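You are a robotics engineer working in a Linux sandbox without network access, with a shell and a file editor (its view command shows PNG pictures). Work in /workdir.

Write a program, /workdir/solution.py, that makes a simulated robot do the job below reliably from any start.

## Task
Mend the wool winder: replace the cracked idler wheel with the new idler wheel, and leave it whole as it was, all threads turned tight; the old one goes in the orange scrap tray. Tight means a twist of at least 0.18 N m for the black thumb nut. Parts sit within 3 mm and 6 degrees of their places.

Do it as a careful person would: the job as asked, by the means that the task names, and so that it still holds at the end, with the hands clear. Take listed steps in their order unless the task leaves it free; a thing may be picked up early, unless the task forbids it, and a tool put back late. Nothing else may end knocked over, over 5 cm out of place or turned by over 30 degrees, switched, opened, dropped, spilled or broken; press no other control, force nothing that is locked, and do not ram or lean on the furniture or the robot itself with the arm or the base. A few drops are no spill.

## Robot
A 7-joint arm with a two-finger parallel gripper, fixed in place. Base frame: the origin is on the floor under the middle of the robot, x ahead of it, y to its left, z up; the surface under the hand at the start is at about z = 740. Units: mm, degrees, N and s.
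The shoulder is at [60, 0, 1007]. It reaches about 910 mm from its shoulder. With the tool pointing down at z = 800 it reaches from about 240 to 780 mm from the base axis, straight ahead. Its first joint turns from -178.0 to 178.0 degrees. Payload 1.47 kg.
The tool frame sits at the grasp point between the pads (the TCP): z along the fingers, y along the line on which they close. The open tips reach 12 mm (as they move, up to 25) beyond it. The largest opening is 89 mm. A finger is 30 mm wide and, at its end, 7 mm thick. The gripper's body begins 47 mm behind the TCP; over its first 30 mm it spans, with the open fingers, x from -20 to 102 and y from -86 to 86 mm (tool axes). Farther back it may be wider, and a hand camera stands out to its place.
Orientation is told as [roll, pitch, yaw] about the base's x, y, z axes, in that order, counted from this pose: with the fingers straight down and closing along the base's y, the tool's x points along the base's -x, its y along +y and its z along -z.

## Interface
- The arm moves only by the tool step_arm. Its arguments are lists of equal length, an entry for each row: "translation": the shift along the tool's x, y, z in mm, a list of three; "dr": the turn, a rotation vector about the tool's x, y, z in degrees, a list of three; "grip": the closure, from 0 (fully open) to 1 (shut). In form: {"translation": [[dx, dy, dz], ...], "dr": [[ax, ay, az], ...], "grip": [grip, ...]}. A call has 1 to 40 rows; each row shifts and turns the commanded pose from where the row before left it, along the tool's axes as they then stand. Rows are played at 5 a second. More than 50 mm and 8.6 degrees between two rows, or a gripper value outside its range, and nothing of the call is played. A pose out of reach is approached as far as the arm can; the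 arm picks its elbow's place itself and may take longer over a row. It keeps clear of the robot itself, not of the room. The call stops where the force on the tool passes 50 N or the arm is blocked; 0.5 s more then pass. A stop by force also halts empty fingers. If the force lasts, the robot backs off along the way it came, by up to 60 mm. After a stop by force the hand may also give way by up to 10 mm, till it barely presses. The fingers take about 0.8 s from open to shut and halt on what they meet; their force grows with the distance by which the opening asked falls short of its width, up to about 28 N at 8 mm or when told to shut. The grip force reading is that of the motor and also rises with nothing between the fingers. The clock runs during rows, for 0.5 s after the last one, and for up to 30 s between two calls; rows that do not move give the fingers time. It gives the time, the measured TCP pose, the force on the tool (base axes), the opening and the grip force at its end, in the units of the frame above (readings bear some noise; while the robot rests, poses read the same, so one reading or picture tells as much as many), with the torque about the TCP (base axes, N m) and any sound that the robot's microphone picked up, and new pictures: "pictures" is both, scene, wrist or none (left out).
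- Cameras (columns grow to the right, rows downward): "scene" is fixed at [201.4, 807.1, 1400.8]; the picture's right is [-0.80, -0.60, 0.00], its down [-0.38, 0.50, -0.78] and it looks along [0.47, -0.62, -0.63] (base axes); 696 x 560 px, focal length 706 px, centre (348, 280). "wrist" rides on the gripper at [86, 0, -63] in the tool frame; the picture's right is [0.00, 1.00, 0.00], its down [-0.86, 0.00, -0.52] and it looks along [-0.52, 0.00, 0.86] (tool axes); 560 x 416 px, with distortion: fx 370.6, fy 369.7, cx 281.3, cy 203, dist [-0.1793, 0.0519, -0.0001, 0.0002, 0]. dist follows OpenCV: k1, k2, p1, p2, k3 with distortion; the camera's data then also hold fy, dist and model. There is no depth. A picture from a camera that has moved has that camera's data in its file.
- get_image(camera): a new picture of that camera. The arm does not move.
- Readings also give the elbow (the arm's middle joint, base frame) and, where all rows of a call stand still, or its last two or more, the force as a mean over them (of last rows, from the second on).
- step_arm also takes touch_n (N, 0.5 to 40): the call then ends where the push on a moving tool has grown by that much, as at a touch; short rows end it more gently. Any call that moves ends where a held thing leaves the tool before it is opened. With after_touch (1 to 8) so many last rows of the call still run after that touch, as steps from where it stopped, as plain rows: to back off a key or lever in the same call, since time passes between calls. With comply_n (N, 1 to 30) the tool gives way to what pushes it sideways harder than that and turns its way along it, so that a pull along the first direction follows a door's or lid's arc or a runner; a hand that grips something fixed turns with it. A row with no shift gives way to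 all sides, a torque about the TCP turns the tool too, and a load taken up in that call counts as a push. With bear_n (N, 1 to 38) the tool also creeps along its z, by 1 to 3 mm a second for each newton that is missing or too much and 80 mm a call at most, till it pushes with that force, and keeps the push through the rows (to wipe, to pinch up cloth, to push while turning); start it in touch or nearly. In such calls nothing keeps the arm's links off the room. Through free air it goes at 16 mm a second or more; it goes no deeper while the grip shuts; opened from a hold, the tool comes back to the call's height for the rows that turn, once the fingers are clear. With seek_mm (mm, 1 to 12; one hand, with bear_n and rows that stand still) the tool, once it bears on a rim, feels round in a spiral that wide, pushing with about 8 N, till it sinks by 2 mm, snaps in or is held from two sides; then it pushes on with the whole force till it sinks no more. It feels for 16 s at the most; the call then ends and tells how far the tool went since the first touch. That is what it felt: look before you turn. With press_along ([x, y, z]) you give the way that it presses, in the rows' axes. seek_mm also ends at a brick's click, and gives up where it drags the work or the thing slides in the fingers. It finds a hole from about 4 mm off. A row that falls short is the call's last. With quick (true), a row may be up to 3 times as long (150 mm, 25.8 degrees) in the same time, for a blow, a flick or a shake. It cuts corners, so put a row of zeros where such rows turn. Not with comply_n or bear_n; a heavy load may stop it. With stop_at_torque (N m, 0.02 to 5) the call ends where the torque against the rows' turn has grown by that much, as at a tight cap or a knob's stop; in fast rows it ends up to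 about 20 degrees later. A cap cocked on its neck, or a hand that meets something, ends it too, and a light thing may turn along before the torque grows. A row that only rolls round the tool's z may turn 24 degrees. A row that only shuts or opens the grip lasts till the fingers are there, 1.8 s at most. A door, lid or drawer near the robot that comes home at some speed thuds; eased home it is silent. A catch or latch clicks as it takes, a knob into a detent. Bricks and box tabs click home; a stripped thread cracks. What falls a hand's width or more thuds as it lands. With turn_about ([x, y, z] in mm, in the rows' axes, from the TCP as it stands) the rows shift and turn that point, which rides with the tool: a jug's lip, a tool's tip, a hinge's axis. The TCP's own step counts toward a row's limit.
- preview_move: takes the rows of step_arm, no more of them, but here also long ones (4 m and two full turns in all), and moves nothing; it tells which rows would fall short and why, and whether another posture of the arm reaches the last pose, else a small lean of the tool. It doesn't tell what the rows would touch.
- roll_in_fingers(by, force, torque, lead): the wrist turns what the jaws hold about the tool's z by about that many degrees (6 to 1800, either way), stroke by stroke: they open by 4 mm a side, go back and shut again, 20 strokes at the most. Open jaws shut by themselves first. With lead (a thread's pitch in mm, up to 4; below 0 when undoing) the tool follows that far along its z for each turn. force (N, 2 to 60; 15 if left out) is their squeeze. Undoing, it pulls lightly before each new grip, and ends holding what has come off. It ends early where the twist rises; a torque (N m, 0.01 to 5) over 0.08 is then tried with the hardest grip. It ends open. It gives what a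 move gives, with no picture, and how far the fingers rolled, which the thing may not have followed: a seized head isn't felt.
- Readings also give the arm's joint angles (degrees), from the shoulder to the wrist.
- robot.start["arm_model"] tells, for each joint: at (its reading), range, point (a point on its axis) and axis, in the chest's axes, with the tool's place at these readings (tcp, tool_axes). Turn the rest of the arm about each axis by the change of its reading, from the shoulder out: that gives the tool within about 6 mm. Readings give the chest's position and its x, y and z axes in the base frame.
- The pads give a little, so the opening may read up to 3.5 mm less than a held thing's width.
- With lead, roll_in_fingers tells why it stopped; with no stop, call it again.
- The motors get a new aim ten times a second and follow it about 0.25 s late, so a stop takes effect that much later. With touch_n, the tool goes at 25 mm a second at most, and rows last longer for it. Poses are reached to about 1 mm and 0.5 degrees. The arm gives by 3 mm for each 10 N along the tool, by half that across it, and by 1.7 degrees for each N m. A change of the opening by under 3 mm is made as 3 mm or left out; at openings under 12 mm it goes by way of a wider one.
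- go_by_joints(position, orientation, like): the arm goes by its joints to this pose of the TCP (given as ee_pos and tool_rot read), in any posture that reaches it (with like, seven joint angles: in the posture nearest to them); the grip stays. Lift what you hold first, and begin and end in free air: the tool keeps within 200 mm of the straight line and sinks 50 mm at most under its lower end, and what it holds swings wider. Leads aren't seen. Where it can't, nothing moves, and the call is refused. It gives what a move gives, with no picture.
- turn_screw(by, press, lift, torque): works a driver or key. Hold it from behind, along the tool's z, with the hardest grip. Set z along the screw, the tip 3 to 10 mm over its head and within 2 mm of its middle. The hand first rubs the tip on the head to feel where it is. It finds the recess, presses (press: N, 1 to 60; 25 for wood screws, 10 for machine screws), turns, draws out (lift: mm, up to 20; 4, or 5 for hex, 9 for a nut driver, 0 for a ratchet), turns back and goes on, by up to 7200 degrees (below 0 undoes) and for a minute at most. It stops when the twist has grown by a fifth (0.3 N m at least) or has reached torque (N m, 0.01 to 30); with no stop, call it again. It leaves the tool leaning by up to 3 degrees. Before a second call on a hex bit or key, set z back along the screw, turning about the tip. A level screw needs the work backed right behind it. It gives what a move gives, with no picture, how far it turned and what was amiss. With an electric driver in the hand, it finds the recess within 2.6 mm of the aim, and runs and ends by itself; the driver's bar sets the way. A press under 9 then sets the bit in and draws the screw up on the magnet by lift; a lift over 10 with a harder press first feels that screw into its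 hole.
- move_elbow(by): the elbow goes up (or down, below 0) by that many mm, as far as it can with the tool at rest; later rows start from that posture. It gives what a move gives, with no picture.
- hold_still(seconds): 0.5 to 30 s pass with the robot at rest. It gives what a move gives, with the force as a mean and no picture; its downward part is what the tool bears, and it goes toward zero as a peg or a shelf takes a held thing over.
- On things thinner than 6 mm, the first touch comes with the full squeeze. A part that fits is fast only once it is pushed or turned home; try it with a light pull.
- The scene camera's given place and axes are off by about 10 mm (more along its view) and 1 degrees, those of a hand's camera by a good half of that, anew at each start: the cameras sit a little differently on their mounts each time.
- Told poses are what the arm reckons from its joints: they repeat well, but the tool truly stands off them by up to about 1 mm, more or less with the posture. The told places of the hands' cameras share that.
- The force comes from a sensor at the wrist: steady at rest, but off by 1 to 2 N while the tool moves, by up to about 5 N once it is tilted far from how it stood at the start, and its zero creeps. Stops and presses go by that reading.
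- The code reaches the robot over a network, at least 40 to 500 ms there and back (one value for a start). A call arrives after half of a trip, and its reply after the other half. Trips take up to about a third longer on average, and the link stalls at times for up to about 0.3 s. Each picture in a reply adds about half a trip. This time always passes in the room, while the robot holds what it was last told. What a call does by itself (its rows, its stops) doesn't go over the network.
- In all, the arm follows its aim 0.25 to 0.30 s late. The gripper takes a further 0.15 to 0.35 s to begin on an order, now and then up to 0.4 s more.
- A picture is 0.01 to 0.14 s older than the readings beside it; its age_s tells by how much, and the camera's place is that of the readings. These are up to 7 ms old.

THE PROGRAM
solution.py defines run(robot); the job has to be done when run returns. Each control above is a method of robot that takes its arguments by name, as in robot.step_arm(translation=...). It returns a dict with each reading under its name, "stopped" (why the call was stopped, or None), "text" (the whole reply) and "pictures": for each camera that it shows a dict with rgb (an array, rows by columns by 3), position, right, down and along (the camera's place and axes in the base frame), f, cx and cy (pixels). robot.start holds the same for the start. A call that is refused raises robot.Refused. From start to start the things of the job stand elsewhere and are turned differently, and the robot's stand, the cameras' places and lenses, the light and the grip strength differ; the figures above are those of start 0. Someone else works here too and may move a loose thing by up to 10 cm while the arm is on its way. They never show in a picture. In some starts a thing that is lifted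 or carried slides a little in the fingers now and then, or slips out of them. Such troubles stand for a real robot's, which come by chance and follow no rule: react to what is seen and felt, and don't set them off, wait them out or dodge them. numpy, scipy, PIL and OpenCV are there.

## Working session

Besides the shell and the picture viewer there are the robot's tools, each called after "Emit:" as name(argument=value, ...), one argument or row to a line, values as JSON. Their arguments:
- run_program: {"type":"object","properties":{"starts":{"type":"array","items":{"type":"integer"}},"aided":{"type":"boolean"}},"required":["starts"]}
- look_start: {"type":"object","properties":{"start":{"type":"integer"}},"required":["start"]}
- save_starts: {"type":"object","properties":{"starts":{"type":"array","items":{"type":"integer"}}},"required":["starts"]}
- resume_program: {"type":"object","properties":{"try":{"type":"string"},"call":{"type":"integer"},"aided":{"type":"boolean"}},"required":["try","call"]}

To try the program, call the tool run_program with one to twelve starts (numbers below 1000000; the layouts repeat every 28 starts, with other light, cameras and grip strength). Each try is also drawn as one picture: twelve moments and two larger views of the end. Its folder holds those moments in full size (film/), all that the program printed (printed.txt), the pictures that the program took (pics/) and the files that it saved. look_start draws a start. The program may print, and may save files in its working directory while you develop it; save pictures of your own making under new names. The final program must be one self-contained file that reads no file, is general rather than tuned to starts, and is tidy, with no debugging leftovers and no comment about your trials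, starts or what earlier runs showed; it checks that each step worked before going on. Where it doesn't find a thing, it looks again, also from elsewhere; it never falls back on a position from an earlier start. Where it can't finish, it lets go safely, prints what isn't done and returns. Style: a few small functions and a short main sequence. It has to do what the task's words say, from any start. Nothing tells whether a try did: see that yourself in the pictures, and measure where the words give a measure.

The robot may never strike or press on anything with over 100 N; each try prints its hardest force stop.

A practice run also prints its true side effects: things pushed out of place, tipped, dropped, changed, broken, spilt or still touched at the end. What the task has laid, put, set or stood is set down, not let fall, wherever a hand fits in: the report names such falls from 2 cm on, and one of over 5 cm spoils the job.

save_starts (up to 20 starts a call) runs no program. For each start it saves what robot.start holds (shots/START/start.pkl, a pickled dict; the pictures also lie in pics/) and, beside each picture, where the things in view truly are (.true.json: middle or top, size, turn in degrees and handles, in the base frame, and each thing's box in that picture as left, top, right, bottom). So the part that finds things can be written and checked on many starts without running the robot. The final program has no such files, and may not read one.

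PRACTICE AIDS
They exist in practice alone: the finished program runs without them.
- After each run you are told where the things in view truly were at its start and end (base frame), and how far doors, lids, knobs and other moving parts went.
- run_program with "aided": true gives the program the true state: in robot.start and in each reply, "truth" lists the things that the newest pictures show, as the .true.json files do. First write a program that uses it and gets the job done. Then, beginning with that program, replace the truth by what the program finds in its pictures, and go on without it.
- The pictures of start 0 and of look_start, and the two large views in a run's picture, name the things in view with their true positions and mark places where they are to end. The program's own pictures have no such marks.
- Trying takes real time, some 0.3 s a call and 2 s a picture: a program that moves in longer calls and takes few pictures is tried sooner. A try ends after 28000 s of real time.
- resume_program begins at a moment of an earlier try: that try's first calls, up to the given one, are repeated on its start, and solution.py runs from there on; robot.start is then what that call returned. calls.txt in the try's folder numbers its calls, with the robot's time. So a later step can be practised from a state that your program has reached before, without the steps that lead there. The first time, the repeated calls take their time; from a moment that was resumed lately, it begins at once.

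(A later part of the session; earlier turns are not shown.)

```bash
cd /workdir && sed -n 420,860p solution.py
```

```text
    for band in np.geomspace(reach, 0.9, 3 if reach < 6 else 5):
        current = placed(values)
        sightings = [view.edges(apply(current, points), colour, band)
                     for points, colour in thing.outlines for view in views]
        values = least_squares(misses, values, max_nfev=12).x
    place = placed(values)
    fitting = [np.abs(sighting.misses(place @ inv(current))) < 1.3 for sighting in sightings]
    tally = np.array([(good.sum(), sighting.all_due + (good & ~sighting.due).sum())
                      for good, sighting in zip(fitting, sightings)]).reshape(len(thing.outlines), -1, 2).sum(axis=1)
    good, due = tally.T
    return place, np.prod(((good + 2) / (due + 4)) ** (due / max(due.sum(), 1))) * min(due.sum() / 40, 1)


# ------------------------------------------------------------------ the arm

SHOULDER = np.array([60.0, 0.0, 1007.0])
UPPER_ARM, FOREARM, STRETCH = 297.7, 351.1, 640.0
WRIST_BACK, WRIST_IN = 247.0, 76.0
WIDEST = 89.0         # opening of the fingers
CRUISE = 1065.0       # height at which the hand is clear of everything


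class Mishap(Exception):
    """A step has not worked."""


def lattice(low, high):
    return np.array(list(product(*[np.linspace(a, b, int(abs(b - a) // 20) + 2) for a, b in zip(low, high)])))


def tip_reach(opening):
    """How far the fingertips reach beyond the TCP."""
    return np.interp(opening, [0, 18, 36, 52.8, 70.8, 88.8], [24.6, 25.3, 24.8, 22.5, 18.6, 12.3])


def fingers(opening):
    """Pads, their backs and their knuckles as solids in the tool frame."""
    pad, tip = opening / 2, tip_reach(opening)
    return [lattice((-15, side * (pad + inner), tip - low), (15, side * (pad + outer), tip - high))
            for side in (1, -1) for inner, outer, low, high in ((0, 7, 0, 42), (7, 14, 14, 50), (7, 30, 36, 70))]


def hand(opening):
    return np.concatenate(fingers(opening) + [
        lattice((-12, -opening / 2 - 42, -90), (12, opening / 2 + 42, -47)),
        lattice((-25, -50, -150), (25, 50, -47)), lattice((40, -15, -110), (104, 15, -55)),
        lattice((-57, -20, -125), (-40, 20, -80))])


def limbs(tool):
    """The middle line of the arm, with its elbow up."""
    flange = tool[:3, 3] - WRIST_BACK * tool[:3, 2]
    across = np.cross(UP, flange - SHOULDER)
    outward = np.cross(tool[:3, 2], across)
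    wrist = flange - WRIST_IN * outward / norm(outward)
    span = norm(wrist - SHOULDER)
    along, upward = (wrist - SHOULDER) / span, np.cross(wrist - SHOULDER, across)
    part = (span ** 2 + UPPER_ARM ** 2 - FOREARM ** 2) / (2 * span)
    elbow = SHOULDER + part * along + np.sqrt(max(UPPER_ARM ** 2 - part ** 2, 0)) * upward / norm(upward)
    return strip(SHOULDER, elbow, wrist, flange, tool[:3, 3] - 150 * tool[:3, 2], count=14)


def lean_needed(point):
    """How far the fingers must lean away from the shoulder to get to a point."""
    offset, link = point - SHOULDER, np.hypot(WRIST_BACK, WRIST_IN)
    cosine = (offset @ offset + link ** 2 - STRETCH ** 2) / (2 * norm(offset) * link)
    return np.degrees(np.arctan2(norm(offset[:2]), -offset[2]) - np.arccos(np.clip(cosine, -1, 1))
                      - np.arctan2(WRIST_IN, WRIST_BACK))


def coordinates(tool):
    """A tool pose as place, sideways lean, inward lean and spin; the spin is about the last joint's angle."""
    local = pose(turn=-bearing(tool[:3, 3] - SHOULDER) * UP) @ tool
    lean = swing(-UP, local[:3, 2])
    return np.r_[tool[:3, 3], lean[:2], -bearing((pose(turn=-lean) @ local)[:3, 0])]


def tool_at(place):
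    """The tool pose with these coordinates, leaning further where the arm would not reach it otherwise."""
    lean = (place[3], min(place[4], -lean_needed(place[:3])), 0)
    return (pose(place[:3], bearing(place[:3] - SHOULDER) * UP) @ pose(turn=lean)
            @ pose(turn=(180 - place[5]) * UP) @ FINGERS_DOWN)


def reachable(tool):
    place = coordinates(tool)
    return lean_needed(place[:3]) <= -place[4] and abs(place[5]) < 160 and norm((place[:3] - SHOULDER)[:2]) > 250


def leg(start, goal):
    rows = int(np.ceil(max(norm((goal - start)[:3]) / 25, norm((goal - start)[3:]) / 6)))
    return [tool_at(place) for place in np.linspace(start, goal, rows + 1)[1:]]


def route(start, goal, height, bulge=0):
    """Tool poses that lead to a height and across by a bend, and those that lead down from there."""
    lifted, over = start.copy(), goal.copy()
    lifted[2] = over[2] = height
    bend = (lifted + over) / 2
    bend[:3] += bulge * np.cross(UP, (goal - start)[:3]) / max(norm((goal - start)[:2]), 60)
    return leg(start, lifted) + leg(lifted, bend) + leg(bend, over), leg(over, goal) + [tool_at(goal)]


class Arm:
    """Moves the robot and keeps its newest readings."""

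    def __init__(self, robot):
        self.robot, self.grip = robot, 0.0
        self.mount, self.droop = np.eye(4), 0.0    # how camera and tool truly stand off their told poses
        self.note(robot.start)

    def note(self, reply, aim=None):
        """Takes in a reply. Rows count from the commanded pose, so that is kept beside the measured one."""
        self.reading, self.opening = reply, reply["opening"]
        self.tool = pose(reply["ee_pos"] - self.droop * UP)
        self.tool[:3, :3] = Rotation.from_euler("xyz", reply["tool_rot"], degrees=True).as_matrix()
        self.aim = self.tool = self.tool @ FINGERS_DOWN
        if aim is not None and not reply["stopped"]:
            lag = inv(aim) @ self.tool
            if norm(lag[:3, 3]) < 2 and norm(turn_of(lag)) < 1.5:
                self.aim = aim @ pose(0.3 * lag[:3, 3], 0.3 * turn_of(lag))
        return reply["stopped"]

    def place(self):
        place, joint = coordinates(self.aim), self.reading["joint angles"][6]
        return np.r_[place[:5], joint + wrapped(place[5] - joint)]

    def follow(self, poses, step=40, **options):
        """Goes straight from pose to pose, in rows no longer than a step; gives the reason if it was stopped."""
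        poses = [row for a, b in zip([self.aim] + poses, poses) for row in between(a, b, step)]
        while poses:
            rows = [inv(a) @ b for a, b in zip([self.aim] + poses, poses[:40])]
            reply = self.robot.step_arm(translation=[row[:3, 3].tolist() for row in rows],
                                        dr=[turn_of(row).tolist() for row in rows],
                                        grip=[self.grip] * len(rows), **options)
            if self.note(reply, poses[len(rows) - 1]):
                return reply["stopped"]
            poses = poses[40:]
        return None

    def slide(self, goal, step=20, **options):
        return self.follow([goal, goal], step, **options)

    def cruise(self, point, spin):
        """Goes high over a point, with the fingers down."""
        across, down = route(self.place(), np.r_[point[:2], CRUISE, 0, 0, spin], CRUISE)
        return self.follow(across + down)

    def unfold(self, point):
        """Goes high over a point, into the posture whose elbow stays up over the leaflet."""
        place = np.r_[point[:2], 1140, 0, 0, np.copysign(135, self.place()[5])]
        angles = Rotation.from_matrix((tool_at(place) @ FINGERS_DOWN)[:3, :3]).as_euler("xyz", degrees=True)
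        self.slide(raised(self.aim, place[2] - self.aim[2, 3]))
        with suppress(self.robot.Refused):
            self.note(self.robot.go_by_joints(position=place[:3].tolist(), orientation=angles.tolist(),
                                              like=[bearing(point - SHOULDER), 20, 0, 60, 0, 90, place[5]]))

    def open_to(self, width):
        if abs(width - self.opening) > 1.5:
            self.grip = float(np.clip(1 - width / WIDEST, 0, 1))
            self.follow([self.aim])
            self.follow([self.aim] * 2)

    def view(self, camera="wrist"):
        picture = self.robot.get_image(camera=camera)["pictures"][camera]
        if camera == "scene":
            return View(picture)
        view = View(picture, self.mount)
        for solid in fingers(self.opening):
            view.hide(apply(self.tool, solid), margin=4)
        return view


# ------------------------------------------------------------------ the work bench

MARGIN = 12.0         # kept round hand and load
LIMB_RADIUS = 50.0


def grasp(part, tilt=0):
    """The tool's pose in a part's frame, with the pads' lowest corner just over the part's foot."""
    corner = pose((15 * max(0, 1 - tilt / 30), 0, part.tips), (0, tilt, 0)) @ FINGERS_DOWN
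    return corner @ pose((15, 0, -tip_reach(part.width)))


class Bench:
    """Knows where things are and what the hand holds, and finds the hand's way among them."""

    def __init__(self, arm):
        self.arm, self.places, self.table = arm, {}, None
        self.held, self.hold = None, None
        self.snags = []    # tool poses that the fingers could not get to

    def seat(self, part):
        return self.places[WINDER] @ pose(part.seat)

    def seated(self, part):
        """Whether the part is on its post."""
        if part not in self.places:
            return False
        offset = self.places[part][:3, 3] - self.seat(part)[:3, 3]
        return norm(offset[:2]) < 5 and abs(offset[2]) < 16

    def settle(self, thing, place):
        riders = [part for part in PARTS if self.seated(part)] if thing is WINDER else []
        self.places[thing] = place
        self.places.update({part: self.seat(part) for part in riders})

    def load(self):
        """What the hand holds, as solids in the tool frame."""
        return [apply(inv(self.hold), rings((block.radius, -self.held.sag), (block.radius, block.top), count=16))
                for block in (self.held.blocks if self.held else [])]

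    def overhang(self):
        """How far fingers or load reach below the TCP."""
        return self.hold[2, 3] if self.held else 25

    def blocks(self, points, ignore):
        return [(block, apply(inv(place), points), place[2, 3])
                for thing, place in self.places.items() if thing not in ignore for block in thing.blocks]

    def gaps(self, points, ignore=()):
        return np.min([block.distance(local) for block, local, _ in self.blocks(points, ignore)], axis=0)

    def ground(self, points, part):
        """The heights at which a part would stand at these points."""
        return np.max([np.where(block.beside(local) < 0, foot + (block.floor or block.top), TABLE)
                       for block, local, foot in self.blocks(points, (part, LEAFLET)) if block.top < 40], axis=0)

    def crowding(self, tools, opening, ignore=()):
        """A penalty for each tool pose in which hand, load or arm come near something."""
        solid = np.concatenate([hand(opening), *self.load()])
        gaps = self.gaps(np.array([apply(tool, solid) for tool in tools]), ignore).min(axis=1)
        if LEAFLET in self.places:
            lines = apply(inv(self.places[LEAFLET]), [limbs(tool) for tool in tools])
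            gaps = np.minimum(gaps, Easel.distance(lines).min(axis=1) - LIMB_RADIUS)
        return np.maximum(MARGIN - gaps, 0) ** 2

    def freest(self, place, holds, opening, ignore=(), step=15):
        """Of these holds, turned by steps about a place's axis, the freest: its penalty, tool pose and hold."""
        options, spin = [], self.arm.place()[5]
        for (rank, hold), yaw in product(enumerate(holds), range(0, 360, step)):
            tool = place @ pose(turn=yaw * UP) @ hold
            approach = [tool @ pose((0, 0, -back)) for back in (0, 30, 65)]
            if reachable(tool) and reachable(approach[1]):
                cost = self.crowding(approach, opening, ignore).sum() + (30 + 12 * rank if rank else 0)
                cost += sum(500 * (tool.T @ snag)[1, 1] ** 2 for snag in self.snags if norm((tool - snag)[:, 3]) < 20)
                options.append((cost + abs(coordinates(tool)[5] - spin) / 30, tool, hold))
        if not options:
            raise Mishap("that place is out of reach")
        return min(options, key=lambda option: option[0])

    def travel(self, goal):
        """Takes the hand to a pose by a free way; a load is carried low, and the way down is felt."""
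        start, end = self.arm.place(), coordinates(goal)
        clearance = 15 + self.held.sag if self.held else np.clip(norm((end - start)[:2]), 25, 135)
        lowest = max(start[2], end[2], TABLE + clearance + self.overhang())
        best, least = None, np.inf
        for effort, rise, bulge in sorted(((rise + abs(bulge) / 2) / 4, rise, bulge)
                                          for rise in (0, 25, 50, 80, 120, 180, 250)
                                          for bulge in (0, 50, -50, 100, -100)):
            if effort >= least:
                break
            across, down = route(start, end, lowest + rise, bulge)
            cost = effort + self.crowding(across + down, self.arm.opening).sum()
            if cost < least:
                best, least = (across, down), cost
        for poses, options in zip(best, ({}, {"touch_n": 8})):
            for first in range(0, len(poses), 15):
                self.raise_elbow()
                self.check(self.arm.follow(poses[first:first + 15], **options))
        if norm(self.arm.tool[:3, 3] - goal[:3, 3]) > 8:
            raise Mishap("the arm fell short")

    def raise_elbow(self):
        """Keeps the forearm high where it passes over the leaflet."""
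        line = limbs(self.arm.tool)
        sag = line[:14, 2].max() - self.arm.reading["elbow"][2]
        if sag > 8 and LEAFLET in self.places and \
                Easel.distance(apply(inv(self.places[LEAFLET]), line[:28])).min() < 150:
            self.arm.note(self.arm.robot.move_elbow(by=float(sag)))

    def check(self, stop):
        """Raises a mishap if the load is gone or a move was stopped."""
        if self.held and self.arm.opening < self.held.width - 8:
            self.held = None
            raise Mishap("it has slipped out of the fingers")
        if stop:
            raise Mishap(stop)


# ------------------------------------------------------------------ looking

MOUNT_SPREAD = (5, 5, 7, 0.5, 0.5, 0.35)


def look(bench, camera="wrist"):
    """A new view, without the pictures on the leaflet and what the hand holds."""
    view = bench.arm.view(camera)
    if LEAFLET in bench.places:
        view.hide(apply(bench.places[LEAFLET], BOARD))
    for solid in bench.load():
        view.hide(apply(bench.arm.tool, solid), margin=6)
    return view


def look_round(bench, centre):
    """Four views from high over a point, each facing another way."""
    arm, views, span = bench.arm, [], norm((centre - SHOULDER)[:2])
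    centre = SHOULDER + (centre - SHOULDER) * np.clip(span, 380, 740) / span
    for spin in sorted((-135, -45, 45, 135), reverse=bool(arm.place()[5] > 0)):
        aside = apply(pose(turn=(bearing(centre - SHOULDER) - spin) * UP), (30, 0, 0))
        bench.check(arm.cruise(centre + aside, spin))
        views.append(look(bench))
    return views


def look_closely(bench):
    """Up to three views of the winder from just over its cone."""
    views = []
    for yaw in (-50, 50, 0):
        goal = bench.places[WINDER] @ pose((-20, 0, 190), yaw * UP) @ FINGERS_DOWN
        if bench.crowding([goal], bench.arm.opening)[0] < 25 and abs(coordinates(goal)[5]) < 160:
            bench.travel(goal)
            views.append(look(bench))
    return views


def calibrate(bench, views, guess, reach):
    """Fits the pose of the whole winder together with how the hand's camera really sits."""
    winder, fitting = fit(views, WHOLE_WINDER, guess, (10, 10, 0, 0, 0, 5), reach, MOUNT_SPREAD)
    if fitting < 0.4:
        raise Mishap("the views of it do not agree")
    bench.places[WINDER], bench.arm.mount = winder, views[0].mount
    bench.places.update({part: bench.seat(part) for part in (OLD_WHEEL, GUARD, NUT, CONE)})


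def standing_room(bench, views, thing, near, reach):
    """The points within reach where the thing could stand: off the leaflet, and on table, dish, tray or winder."""
    centres = grid(near, reach, thing.step)
    possible = np.ones(len(centres), bool)
    if isinstance(thing, Part):
        centres[:, 2] = bench.ground(centres, thing)
        round_it, body = (centres[:, None] + marks(ring) for ring in ((thing.radius + 12, 0), (thing.radius - 4, 5)))
        possible = (centres[:, 2] > TABLE) | (share(views, round_it, "green") > 0.35)
        possible &= bench.gaps(body, ignore=(thing, WINDER) if thing in PARTS else ()).min(axis=1) > 0
    if thing is not LEAFLET and LEAFLET in bench.places:
        possible &= Easel.distance(apply(inv(bench.places[LEAFLET]), centres)) > 0
    return centres[possible] if possible.any() else centres[:1]


def candidates(bench, views, thing, near, reach):
    """The thing's likeliest poses within reach. For a part, the other loose parts are left out of the views."""
    for view, other in product(views if isinstance(thing, Part) else [], PARTS):
        if other is not thing and other in bench.places and not bench.seated(other):
            view.hide(apply(bench.places[other], rings((other.width / 2, 0), (other.width / 2, other.height))))
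    return search(views, thing, standing_room(bench, views, thing, near, reach))


def spot(bench, views, thing, near, reach, least_fit=0.42):
    """Notes the thing's pose if the views show it within reach of a point; tells whether they do."""
    shape = WHOLE_WINDER if thing is WINDER and bench.seated(CONE) else thing
    spread = (10, 10, 0, 0, 0, 6 * (len(thing.yaws) > 1))
    guesses = [bench.places[thing]] if thing in bench.places else []
    if thing in PARTS:
        guesses.append(bench.seat(thing))
    fits = [fit(views, shape, guess, spread, 4) for guess in guesses]
    if max([fitting for _, fitting in fits], default=0) < 0.6:
        best, *others = candidates(bench, views, thing, near, reach)[:6]
        fits += [fit(views, shape, best, spread, band) for band in (4, 14)]
        fits += [found for found in (fit(views, shape, guess, spread, 4) for guess in others) if found[1] > 0.65]
    for place, fitting in sorted(fits, key=lambda found: -found[1]):
        if fitting > least_fit and resembles(views, thing, place) > thing.least:
            bench.settle(thing, place)
            return True
    return False


def likely_places(bench, thing):
    """Where the thing was last, where the fixed camera has it, and beyond both ends of the winder."""
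    yield bench.places.get(thing, bench.arm.tool)[:3, 3]
    winder = bench.places[WINDER]
    yield candidates(bench, [look(bench, "scene")], thing, winder[:3, 3], 480)[0][:3, 3]
    yield from apply(winder, [(180, 0, 0), (-180, 0, 0)])


def find(bench, thing):
    """Looks for a thing from above, at one place after another."""
    for centre in likely_places(bench, thing):
        views = look_round(bench, centre)
        if DISH not in bench.places:
            spot(bench, views, DISH, centre, 450)
        if spot(bench, views, thing, centre, 450):
            return
    raise Mishap(f"the {thing.name} is nowhere to be seen")


def locate(bench, thing, viewpoint):
    """Looks at a thing from near by, and follows it up if it is not where it was."""
    if thing not in bench.places:
        find(bench, thing)
    for _ in range(4):
        known = bench.places[thing][:3, 3]
        bench.travel(viewpoint())
        if not spot(bench, [look(bench)], thing, known, 60 if thing is WINDER else 150):
            find(bench, thing)
        if norm(bench.places[thing][:3, 3] - known) < 15:
            return
    raise Mishap(f"the {thing.name} does not stay in its place")


def locate_winder(bench):
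    locate(bench, WINDER, lambda: bench.places[WINDER] @ pose((-45, 0, 100 + bench.overhang())) @ FINGERS_DOWN)


def survey(bench, _):
    """Finds the winder, the leaflet, the loose things and the free table."""
    hint = search([look(bench, "scene")], WINDER, grid(SHOULDER, 900, WINDER.step))[0][:3, 3]
    bench.arm.unfold(hint)
    for _ in range(2):
        views, centre = look_round(bench, hint), hint
        winder = search(views, WINDER, grid(centre, 400, WINDER.step))[0]
        hint = winder[:3, 3]
        if norm(hint - centre) < 120:
            break
    if resembles(views, WINDER, winder) < 0.5:
        raise Mishap("it is nowhere to be seen")
    calibrate(bench, views, winder, 14)
    if spot(bench, views, LEAFLET, hint, 450):
        for view in views:
            view.hide(apply(bench.places[LEAFLET], BOARD))
    calibrate(bench, views + look_closely(bench), bench.places[WINDER], 4)
    for thing in (TRAY, DISH, NEW_WHEEL):
        spot(bench, views, thing, hint, 450)
    spots = np.array([point for point in grid(hint, 400, 15) if lean_needed(point + 90 * UP) < -1])
    bench.table = spots[share(views, spots[:, None] + marks((25, 0), (50, 0)), "green") > 0.7]
    for thing in (TRAY, NEW_WHEEL):
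        if thing not in bench.places:
            find(bench, thing)
```

```bash
cd /workdir && sed -n 860,1160p solution.py; cat dev/build.sh dev/drops.py dev/topple.py dev/proxy.py
```

```text
# ------------------------------------------------------------------ handling parts

PLAY = 18.0           # by how much the fingers open wider than a part
NUT_RISE = 6.0        # height of the nut over its seat where its thread begins
TIGHT = 0.18          # N m, the least twist for the nut
FIRM = 0.27           # N m, the twist that is aimed at
LEAN = 35.0           # from which a part falls back on its foot


def over(part, tool):
    """The tool pose from which the fingers go down round a part."""
    return tool @ pose((0, 0, part.tips - part.height - 10))


def free_grasp(bench, part):
    """The tool's pose for taking a part where it is, and the hold that it gives."""
    if bench.seated(part):
        return bench.seat(part) @ grasp(part), grasp(part)
    holds = [grasp(part, tilt) for tilt in (0, 20, 30, 40, 48)]
    return bench.freest(bench.places[part], holds, part.width + PLAY, ignore=(part,))[1:]


def close_on(bench, part, tool):
    """Grips a part, after a last look at it; tells whether it was there."""
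    arm, place = bench.arm, bench.places[part]
    arm.open_to(part.width + PLAY)
    bench.travel(over(part, tool))
    seen, fitting = fit([look(bench)], part, place, (5, 5, 0, 0, 0, 0), 4)
    if fitting < 0.2 or norm((seen - place)[:3, 3]) > 5:
        return False
    if arm.slide(tool, step=4, touch_n=5):
        bench.snags.append(tool)
        return False
    arm.open_to(0)
    return abs(arm.opening + 0.5 - part.width) < 3


def pick(bench, part):
    """Takes a part from wherever it is and lifts it clear."""
    arm = bench.arm
    arm.open_to(min(arm.opening, part.width + PLAY))
    if part not in bench.places:
        retrieve(bench, part)
    if not bench.seated(part):
        locate(bench, part, lambda: free_grasp(bench, part)[0] @ pose((0, 0, -65)))
    on_post = bench.seated(part)
    if on_post:
        locate_winder(bench)
    tool, hold = free_grasp(bench, part)
    gripped = close_on(bench, part, tool)
    del bench.places[part]
    if not gripped:
        raise Mishap("it was not between the fingers")
    if on_post and part is NUT:
        unscrew(arm)
    bench.held, bench.hold = part, hold
    lift = TABLE + part.post + part.sag + 5 + hold[2, 3] - arm.aim[2, 3] if on_post else 15
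    bench.check(arm.slide(raised(arm.aim, lift), step=5))


def let_go(bench):
    arm, part = bench.arm, bench.held
    place = arm.tool @ inv(bench.hold)
    bench.places[part], bench.held = pose(place[:3, 3]), None
    arm.open_to(part.width + PLAY - 4)
    bench.check(arm.slide(over(part, arm.aim)))


def set_down(bench, tool):
    """Lowers the held part until it stands, about at this tool pose, and lets go."""
    arm, part = bench.arm, bench.held
    bench.travel(raised(tool, 15 + part.sag))
    touched = arm.slide(raised(tool, -8), step=1.5, touch_n=2.5)
    bench.check(None)
    sag = arm.tool[2, 3] - tool[2, 3]
    if not touched or sag > part.height - part.tips + 3:
        raise Mishap("it does not come to stand where it should")
    bench.hold = raised(bench.hold, sag)
    let_go(bench)


def park(bench):
    """Sets the held part down on the table, near the winder and with room for taking it again."""
    part, spots = bench.held, bench.table
    room = bench.gaps(spots + 4 * UP) - part.radius
    way = norm(spots - bench.places[WINDER][:3, 3], axis=1) + norm(spots - bench.arm.tool[:3, 3], axis=1)
    efforts = np.where(room > 10, way / 10 + 2 * np.maximum(35 - room, 0), np.inf)
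    best, least = None, np.inf
    for index in np.argsort(efforts)[:150]:
        if efforts[index] >= least:
            break
        with suppress(Mishap):
            options = [bench.freest(pose(spots[index]), [hold], part.width + PLAY)
                       for hold in (bench.hold, grasp(part))]
            cost = efforts[index] + sum(option[0] for option in options)
            if cost < least:
                best, least = options[0][1], cost
    if best is None:
        raise Mishap("there is no free spot for it")
    try:
        set_down(bench, best)
    except Mishap:
        bench.table = spots[norm((spots - best[:3, 3])[:, :2], axis=1) > 40]
        raise


def stand_up(bench, lying):
    """Takes a toppled part and parks it so nearly upright that it settles on its foot."""
    arm, opening = bench.arm, lying.width + PLAY
    try:
        _, tool, hold = bench.freest(bench.places[lying], [grasp(lying)], opening, (lying,), lying.yaws.stop)
        gripped = close_on(bench, lying, tool)
    finally:
        del bench.places[lying]
    if gripped:
        on_its_rim = pose(lying.radius * np.sin(np.radians(LEAN)) * UP, (0, -LEAN, 0))
        bench.held, bench.hold = lying.part, on_its_rim @ inv(lying.lie) @ hold
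    recover(bench)


def retrieve(bench, part):
    """Finds a part that has been lost, and stands it up if it has toppled."""
    near, lying = bench.arm.tool[:3, 3], TOPPLED.get(part)
    views = look_round(bench, near)
    if not spot(bench, views, part, near, 450, least_fit=0.6) and lying and spot(bench, views, lying, near, 250):
        stand_up(bench, lying)
    if part not in bench.places:
        find(bench, part)


def insert(bench, rise=0):
    """Lowers the held part on its post, to this height over its seat or as far as it readily goes."""
    arm, part = bench.arm, bench.held
    locate_winder(bench)
    goal, depth = raised(bench.seat(part) @ bench.hold, rise), part.post - part.seat[2] - rise
    bench.travel(raised(goal, depth + part.sag + 10))
    for _ in range(3):
        touched = arm.slide(raised(arm.aim, goal[2, 3] - 8 - arm.aim[2, 3]), step=1.5, touch_n=4)
        bench.check(None)
        if touched and arm.tool[2, 3] - goal[2, 3] > 2:
            arm.follow([arm.aim] * 3, bear_n=7, seek_mm=3)
        if touched and arm.tool[2, 3] - goal[2, 3] < depth - 3:
            return
    raise Mishap("it does not go on its post")


def press(bench, part, forces=()):
    """Presses on a part on its post with the fingertips; gives by how much its top then stands too high."""
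    arm, opening = bench.arm, max(16, 0.45 * part.width)
    bench.places[part] = bench.seat(part)
    locate_winder(bench)
    arm.open_to(opening)
    tool = raised(bench.seat(part), part.height + tip_reach(opening)) @ FINGERS_DOWN
    bench.travel(raised(tool, 18))
    arm.slide(raised(tool, -8), step=1.5, touch_n=5)
    for force in forces:
        if 1.2 < arm.tool[2, 3] - tool[2, 3] < 16:
            arm.follow([arm.aim] * 10, bear_n=force)
    proud = arm.tool[2, 3] - tool[2, 3]
    arm.slide(raised(arm.aim, 35))
    return proud


def unscrew(arm):
    for _ in range(6):
        stop = arm.note(arm.robot.roll_in_fingers(by=-720, lead=-1, force=40))
        if stop and "come off" in stop:
            return arm.open_to(0)
    raise Mishap("it does not come off its thread")


def twist_held(arm):
    """Turns the nut on by small steps, and gives the most twist that it takes."""
    arm.slide(arm.aim @ pose(turn=(0, 0, -30)))
    slack, twist = arm.reading["ft_torque"][2], 0
    arm.open_to(0)
    for _ in range(40):
        if twist < FIRM:
            arm.slide(arm.aim @ pose(turn=(0, 0, 1.2)))
            twist = max(twist, arm.reading["ft_torque"][2] - slack)
    arm.open_to(NUT.width + 14)
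    return twist


def tighten(bench):
    """Runs the nut down its thread until it is felt to be tight."""
    arm, start = bench.arm, raised(bench.seat(NUT) @ bench.hold, NUT_RISE)
    bench.places[NUT], bench.held = bench.seat(NUT), None
    arm.open_to(NUT.width + 10)
    bench.check(arm.slide(raised(arm.aim, start[2, 3] - arm.aim[2, 3]), step=2))
    for _ in range(7):
        stop = arm.note(arm.robot.roll_in_fingers(by=720, lead=1, force=25, torque=FIRM))
        if stop and twist_held(arm) > TIGHT + 0.04:
            return bench.check(arm.slide(over(NUT, arm.aim)))
    raise Mishap("it does not come tight")


# ------------------------------------------------------------------ the job

def gauge(bench, part):
    """Feels on a part that is still in its place how far the told heights are off."""
    proud = press(bench, part)
    if abs(proud) > 6:
        raise Mishap("its top is not where it should be")
    bench.arm.droop += proud
    bench.arm.note(bench.arm.reading)


def take_off(bench, part):
    if bench.seated(part) or part not in bench.places:
        pick(bench, part)
        park(bench)


def scrap(bench, part):
    """Lays a part in the tray."""
    def in_tray():
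        return bench.freest(raised(bench.places[TRAY], 4), [bench.hold], part.width + PLAY)[1]

    pick(bench, part)
    locate(bench, TRAY, lambda: raised(in_tray(), 70))
    set_down(bench, in_tray())
    viewpoint = raised(bench.arm.aim, 70)
    locate(bench, TRAY, lambda: viewpoint)
    spot(bench, [look(bench)], part, bench.places[TRAY][:3, 3], 150)
    if TRAY.blocks[0].beside(apply(inv(bench.places[TRAY]), bench.places[part][:3, 3])) > -part.radius:
        raise Mishap("it does not lie in the tray")


def put_on(bench, part):
    """Fits a part to the winder. One that could only be taken at a slant is first laid down and taken anew."""
    for _ in range(3):
        pick(bench, part)
        if bench.hold[2, 2] < -0.99:
            break
        park(bench)
    else:
        raise Mishap("it can only be taken at a slant")
    if part is NUT:
        insert(bench, NUT_RISE)
        tighten(bench)
    else:
        insert(bench)
        let_go(bench)
    proud = press(bench, part, forces=(15, 35))
    if abs(proud) > 2.5:
        del bench.places[part]
        raise Mishap(f"its top stands {proud:.1f} mm off its height")


def recover(bench):
    """Frees the hand after a mishap; what it still holds is parked."""
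    arm = bench.arm
    if not bench.held:
        arm.open_to(arm.opening + 14)
    bench.check(arm.slide(raised(arm.aim, np.clip(940 - arm.aim[2, 3], 0, 55)), step=5))
    if bench.held:
        park(bench)


def withdraw(bench):
    """Sets down what is still held, and lifts the hand clear."""
    arm = bench.arm
    with suppress(Mishap, arm.robot.Refused):
        recover(bench)
    with suppress(Mishap, arm.robot.Refused):
        if bench.held:
            arm.slide(raised(arm.aim, TABLE - arm.aim[2, 3]), step=2, touch_n=3)
            let_go(bench)
        arm.cruise(arm.place(), arm.place()[5])


def attempt(bench, step, thing):
    """Tries a step several times; tells whether it has worked."""
    for tries in range(7):
        try:
            if tries:
                recover(bench)
            if tries > 1 and step is not survey:
                find(bench, WINDER)
            step(bench, thing)
            return True
        except (Mishap, bench.arm.robot.Refused) as mishap:
            print(f"{thing.name}: {mishap}")
    return False


STEPS = [(survey, WINDER), (gauge, CONE), (take_off, CONE), (take_off, NUT), (take_off, GUARD),
         (scrap, OLD_WHEEL), (put_on, NEW_WHEEL), (put_on, GUARD), (put_on, NUT), (put_on, CONE)]


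def run(robot):
    bench, to_do = Bench(Arm(robot)), list(STEPS)
    while to_do and attempt(bench, *to_do[0]):
        to_do.pop(0)
    withdraw(bench)
    for step, thing in to_do:
        print(f"Not done: {step.__name__.replace('_', ' ')} the {thing.name}")
#!/bin/bash
# build.sh [dev [drops|topple]]
cd /workdir; cat src/[a-z]_*.py > solution.py
if [ "$1" = dev ]; then cat dev/proxy.py >> solution.py; [ -n "$2" ] && cat dev/$2.py >> solution.py; echo 'run = wrap(run)' >> solution.py; fi
python3 -m py_compile solution.py && wc -l solution.py

# ---- development: let go of the load at random on the way
_travel, _follow = Bench.travel, Arm.follow
RNG = np.random.default_rng(); DROPPED = {}
def travel_(bench, goal):
    arm = bench.arm
    key = (bench.held.name, STEP_NOW[0]) if bench.held else None
    far = norm((goal - arm.tool)[:2, 3]) > 80
    if key and far and key not in DROPPED:
        DROPPED[key] = True
        if RNG.random() < 0.5:
            def follow_(self, poses, *a, **k):
                Arm.follow = _follow
                _follow(self, poses[:RNG.integers(1, len(poses) + 1)] , *a, **k)
                note('INJECT', key, 'foot at', (self.tool @ inv(bench.hold))[:3, 3])
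                self.open_to(bench.held.width + 10); self.open_to(0)
                t = PROXY.truth.get(bench.held.name); note('LANDED', key, t and (t['centre'], t['tilt']))
                return 'the held thing left the tool'
            Arm.follow = follow_
    try: _travel(bench, goal)
    finally: Arm.follow = _follow
Bench.travel = travel_
STEP_NOW = [None]; _attempt2 = attempt
def attempt(bench, step, thing):
    STEP_NOW[0] = step.__name__; return _attempt2(bench, step, thing)

# ---- development: lay cone and nut on their sides when they are first parked
_park = park; LAID = set()
def park(bench):
    part = bench.held
    if part in (CONE, NUT) and part not in LAID:
        LAID.add(part)
        bench.hold = pose((part.radius + (0 if part is CONE else 12)) * UP, (0, 70, 0)) @ bench.hold
        keep = set_down
        def drop(bench, tool):
            bench.travel(raised(tool, 25)); bench.arm.slide(raised(tool, -8), step=1.5, touch_n=2.5); let_go(bench)
        globals()['set_down'] = drop
        try: _park(bench)
        finally: globals()['set_down'] = keep
        del bench.places[part]
        raise Mishap('LAID')
    _park(bench)
del STEPS[4:]


# ---- development wrapper
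import pickle, time, traceback
np.set_printoptions(precision=1, suppress=True, linewidth=200)
import builtins
LOG = open('log.txt', 'w')
def note(*a): builtins.print(*a, file=LOG, flush=True)
def print(*a): note('PRINT', *a); builtins.print('#%d' % PROXY.n, *a)
def _truth(thing, P):
    name = {'wool winder': 'wool winder base', 'leaflet': 'winder leaflet', 'spares dish': 'white spares dish', 'orange scrap tray': 'orange scrap tray inside'}.get(thing.name, thing.name)
    t = PROXY.truth.get(name)
    if not t: return ''
    c = t.get('centre', t.get('top'))
    return 'err %s z %.1f tilt %.1f/%s' % (np.r_[P[:2, 3] - c[:2], wrapped(bearing(P[:, 0]) - t['yaw']) * (len(thing.yaws) > 1 or thing.name == 'wool winder')], P[2, 3] - t.get('foot_top_z', [740])[0], norm(swing(UP, P[:3, 2])), t.get('tilt'))
_fit, _search = fit, search
FITS = []
def fit(views, thing, guess, spread, *a, **k):
    P, f = _fit(views, thing, guess, spread, *a, **k); d = inv(guess) @ P
    FITS.append((PROXY.n, [v.n for v in views], thing.name, guess, P, f, spread, views[0].mount))
    note('      fit', thing.name, len(views), '%.2f' % f, P[:3, 3], 'moved', d[:3, 3], turn_of(d), _truth(thing, P), *(('mount', views[0].mount[:3, 3], turn_of(views[0].mount).round(2).tolist()) if len(a) > 1 else ()))
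    return P, f
def search(views, thing, *a, **k):
    r = _search(views, thing, *a, **k); P = r[0]; f = resembles(views, thing, P)
    note('      search', thing.name, len(views), '%.2f' % f, P[:3, 3], _truth(thing, P))
    return r
_attempt = attempt
def attempt(bench, step, thing):
    note('STEP', step.__name__, thing.name); return _attempt(bench, step, thing)
_spot = spot
def spot(bench, views, thing, *a, **k):
    r = _spot(bench, views, thing, *a, **k)
    P = bench.places.get(thing)
    note('      SPOT', thing.name, r, *(('like %.2f' % likeness(views, thing, P[None, :3, 3], bearing(P[:, 0]))[0], _truth(thing, P)) if r else ())); return r
_init = View.__init__
def _new(s, *a, **k): _init(s, *a, **k); s.n = PROXY.n - 1
View.__init__ = _new
class Proxy:
    def __init__(s, robot):
        s.robot, s.start, s.Refused, s.n, s.log, s.truth = robot, robot.start, robot.Refused, 0, [], {}
        s.take('start', {}, robot.start)
    def take(s, name, kw, r):
        for t in r.get('truth', []) or []:
            if isinstance(t, dict):
                old = s.truth.get(t['name']); s.truth[t['name']] = t
                if old and 'centre' in t and (norm(np.subtract(old['centre'], t['centre'])) > 2.5 or abs(old.get('tilt', 0) - t.get('tilt', 0)) > 2):
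                    note('      TRUTH moved', t['name'], old['centre'], '->', t['centre'], 'tilt', t.get('tilt'))
        s.log.append((name, kw, r))
        if 'ee_pos' in r:
            o = {k: v for k, v in kw.items() if k not in ('translation', 'dr', 'grip')}
            extra = [l for l in r['text'].split('\n') if not l.startswith(('chest', 'joint', 'elbow', 'truth', 't:', 'ee_pos', 'tool_rot', 'ft_', 'opening', 'gripper_force'))]
            note(' ', s.n, name, len(kw.get('grip', [])), o or '', 't', r['t'], 'p', r['ee_pos'], 'r', r['tool_rot'], 'F', r['ft_force'], 'Tz', r['ft_torque'][2], 'o', r['opening'], 'J7', r['joint angles'][6], 'el', round(r['elbow'][2]), ';'.join(extra)[:330])
        else:
            note(' ', s.n, name, kw)
        s.n += 1
    def __getattr__(s, name):
        def call(**kw):
            r = getattr(s.robot, name)(**kw); s.take(name, kw, r); return r
        return call
def wrap(job):
    def run(robot):
        global PROXY
        PROXY = Proxy(robot); t0 = time.time()
        try: job(PROXY)
        except Exception: print(traceback.format_exc())
        finally:
            pickle.dump(PROXY.log, open('log.pkl', 'wb')); pickle.dump(FITS, open('fits.pkl', 'wb')); print('real', time.time() - t0, 'cpu', time.process_time())
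    return run
```

```bash
cd /workdir && dev/build.sh dev && df -h /workdir | tail -1 && ls runs | tail -5 && cat dev/stat.py dev/trouble.py dev/show.py
```

```text
1227 solution.py
/dev/vda        252G  4.4G   77G   6% /
022_start90
022_start91
022_start95
022_start98
022_start99
import sys,re,pickle,glob,numpy as np
np.set_printoptions(precision=1,suppress=True,linewidth=200)
# per run: nut twist, presses, seeks, things moved by others, slides
for d in sorted(glob.glob(f'/workdir/runs/{sys.argv[1]}_*'),key=lambda d:int(d.split('start')[1])):
    log=pickle.load(open(d+'/log.pkl','rb')); out=[]; tw=[]; pr=[]; sk=[]; rolls=[]
    for n,(name,kw,r) in enumerate(log):
        if name=='roll_in_fingers': rolls.append(int(float(re.search(r'fingers rolled: (\S+)',r['text'])[1])))
        if name=='step_arm' and len(kw['dr'])==2 and abs(kw['dr'][0][2]-1.2)<1e-3: tw.append(r['ft_torque'][2])
        if (kw.get('touch_n')==5 or kw.get('bear_n',0)>10) and 14<r['opening']<27.2 and kw['grip'][0]<1: pr.append(round(r['ee_pos'][2]-25.2,1))
        if 'seek_mm' in kw: sk.append((n,round(log[n-1][2]['ee_pos'][2]),round(r['ee_pos'][2])))
        if 'leant' in r.get('text','') or 'thud' in r.get('text','') or 'crack' in r.get('text','').split('truth')[0].replace('cracked',''): out.append((n,re.findall(r'[^\n]*(?:leant|thud|sound)[^\n]*',r['text'])))
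    print(d.split('/')[-1],'rolls',sum(x for x in rolls if x<0),sum(x for x in rolls if x>0),'twist',tw,'tops',pr,'seeks',sk,out[:3])
import sys,re,pickle,glob,numpy as np
from scipy.spatial.transform import Rotation as R
np.set_printoptions(precision=0,suppress=True,linewidth=200)
W={'new idler wheel':51.5,'cracked idler wheel':51,'wheel guard':58,'black thumb nut':26.7,'blue winding cone':35}
for d in sorted(glob.glob(f'/workdir/runs/{sys.argv[1]}_*'),key=lambda d:int(d.split('start')[1])):
    log=pickle.load(open(d+'/log.pkl','rb')); last={}; rel={}; out=[]; prevheld=None
    for n,(name,kw,r) in enumerate(log):
        if 'ee_pos' not in r: continue
        p=np.array(r['ee_pos']); M=R.from_euler('xyz',r['tool_rot'],degrees=True).as_matrix(); held=None
        for t in r.get('truth',[]) or []:
            if 'centre' not in t or t['name'] in('crank wheel','cone spindle'): continue
            c=np.array(t['centre']); k=t['name']; q=M.T@(c-p)
            if k in W and abs(r['opening']-W[k])<4 and r['gripper_force']>15 and np.linalg.norm(q[:2])<25 and -60<q[2]<0:
                held=k
                if k in rel and (np.linalg.norm(q-rel[k][0])>2.9 or abs(t['tilt']-rel[k][1])>3) and name!='roll_in_fingers': out.append(f'#{n} SLIDE {k} {q-rel[k][0]} tilt {t["tilt"]} z {c[2]}')
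                rel[k]=(q,t['tilt'])
            else:
                was=rel.pop(k,None)
                if k in last and np.linalg.norm(c-last[k])>(8 if was is None else 4) and name!='roll_in_fingers': out.append(f'#{n} {"DROP" if was else "MOVED"} {k} {last[k]} by {c-last[k]} tilt {t.get("tilt")} hand {np.linalg.norm(p-last[k]):.0f} away')
            last[k]=c
    print(d.split('/')[-1],*out,sep='\n   ')
import sys,re
run,lo,hi=sys.argv[1],int(sys.argv[2]),int(sys.argv[3]); brief=len(sys.argv)>4
n=0
for l in open(f'/workdir/runs/{run}/log.txt'):
    m=re.match(r'\s+(\d+) (\w+)',l)
    if m: n=int(m[1])
    if not lo<=n<=hi: continue
    if brief and m and ('get_image' in l or (m[2] in('step_arm','move_elbow') and '{' not in l.replace("{'by'","") and 'stop' not in l)): continue
    if brief and 'TRUTH' in l and sys.argv[4]!='t': continue
    l=re.sub(r'mean force: \[.*?\]','',l); l=re.sub(r' J7 \S+ el \d+','',l) if brief else l
    l=l.replace('step_arm','s').replace(', ',' ').replace('get_image {\'camera\': ','img ').replace("'",'')
    l=re.sub(r'stopped in row (\d+): the force on the tool changed.*',r'touch@\1',l); l=re.sub(r' moved \[.*?\] \[.*?\]','',l) if brief and 'winder' in l else l
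    print(re.sub(r' +',' ',l).rstrip()[:260])
```

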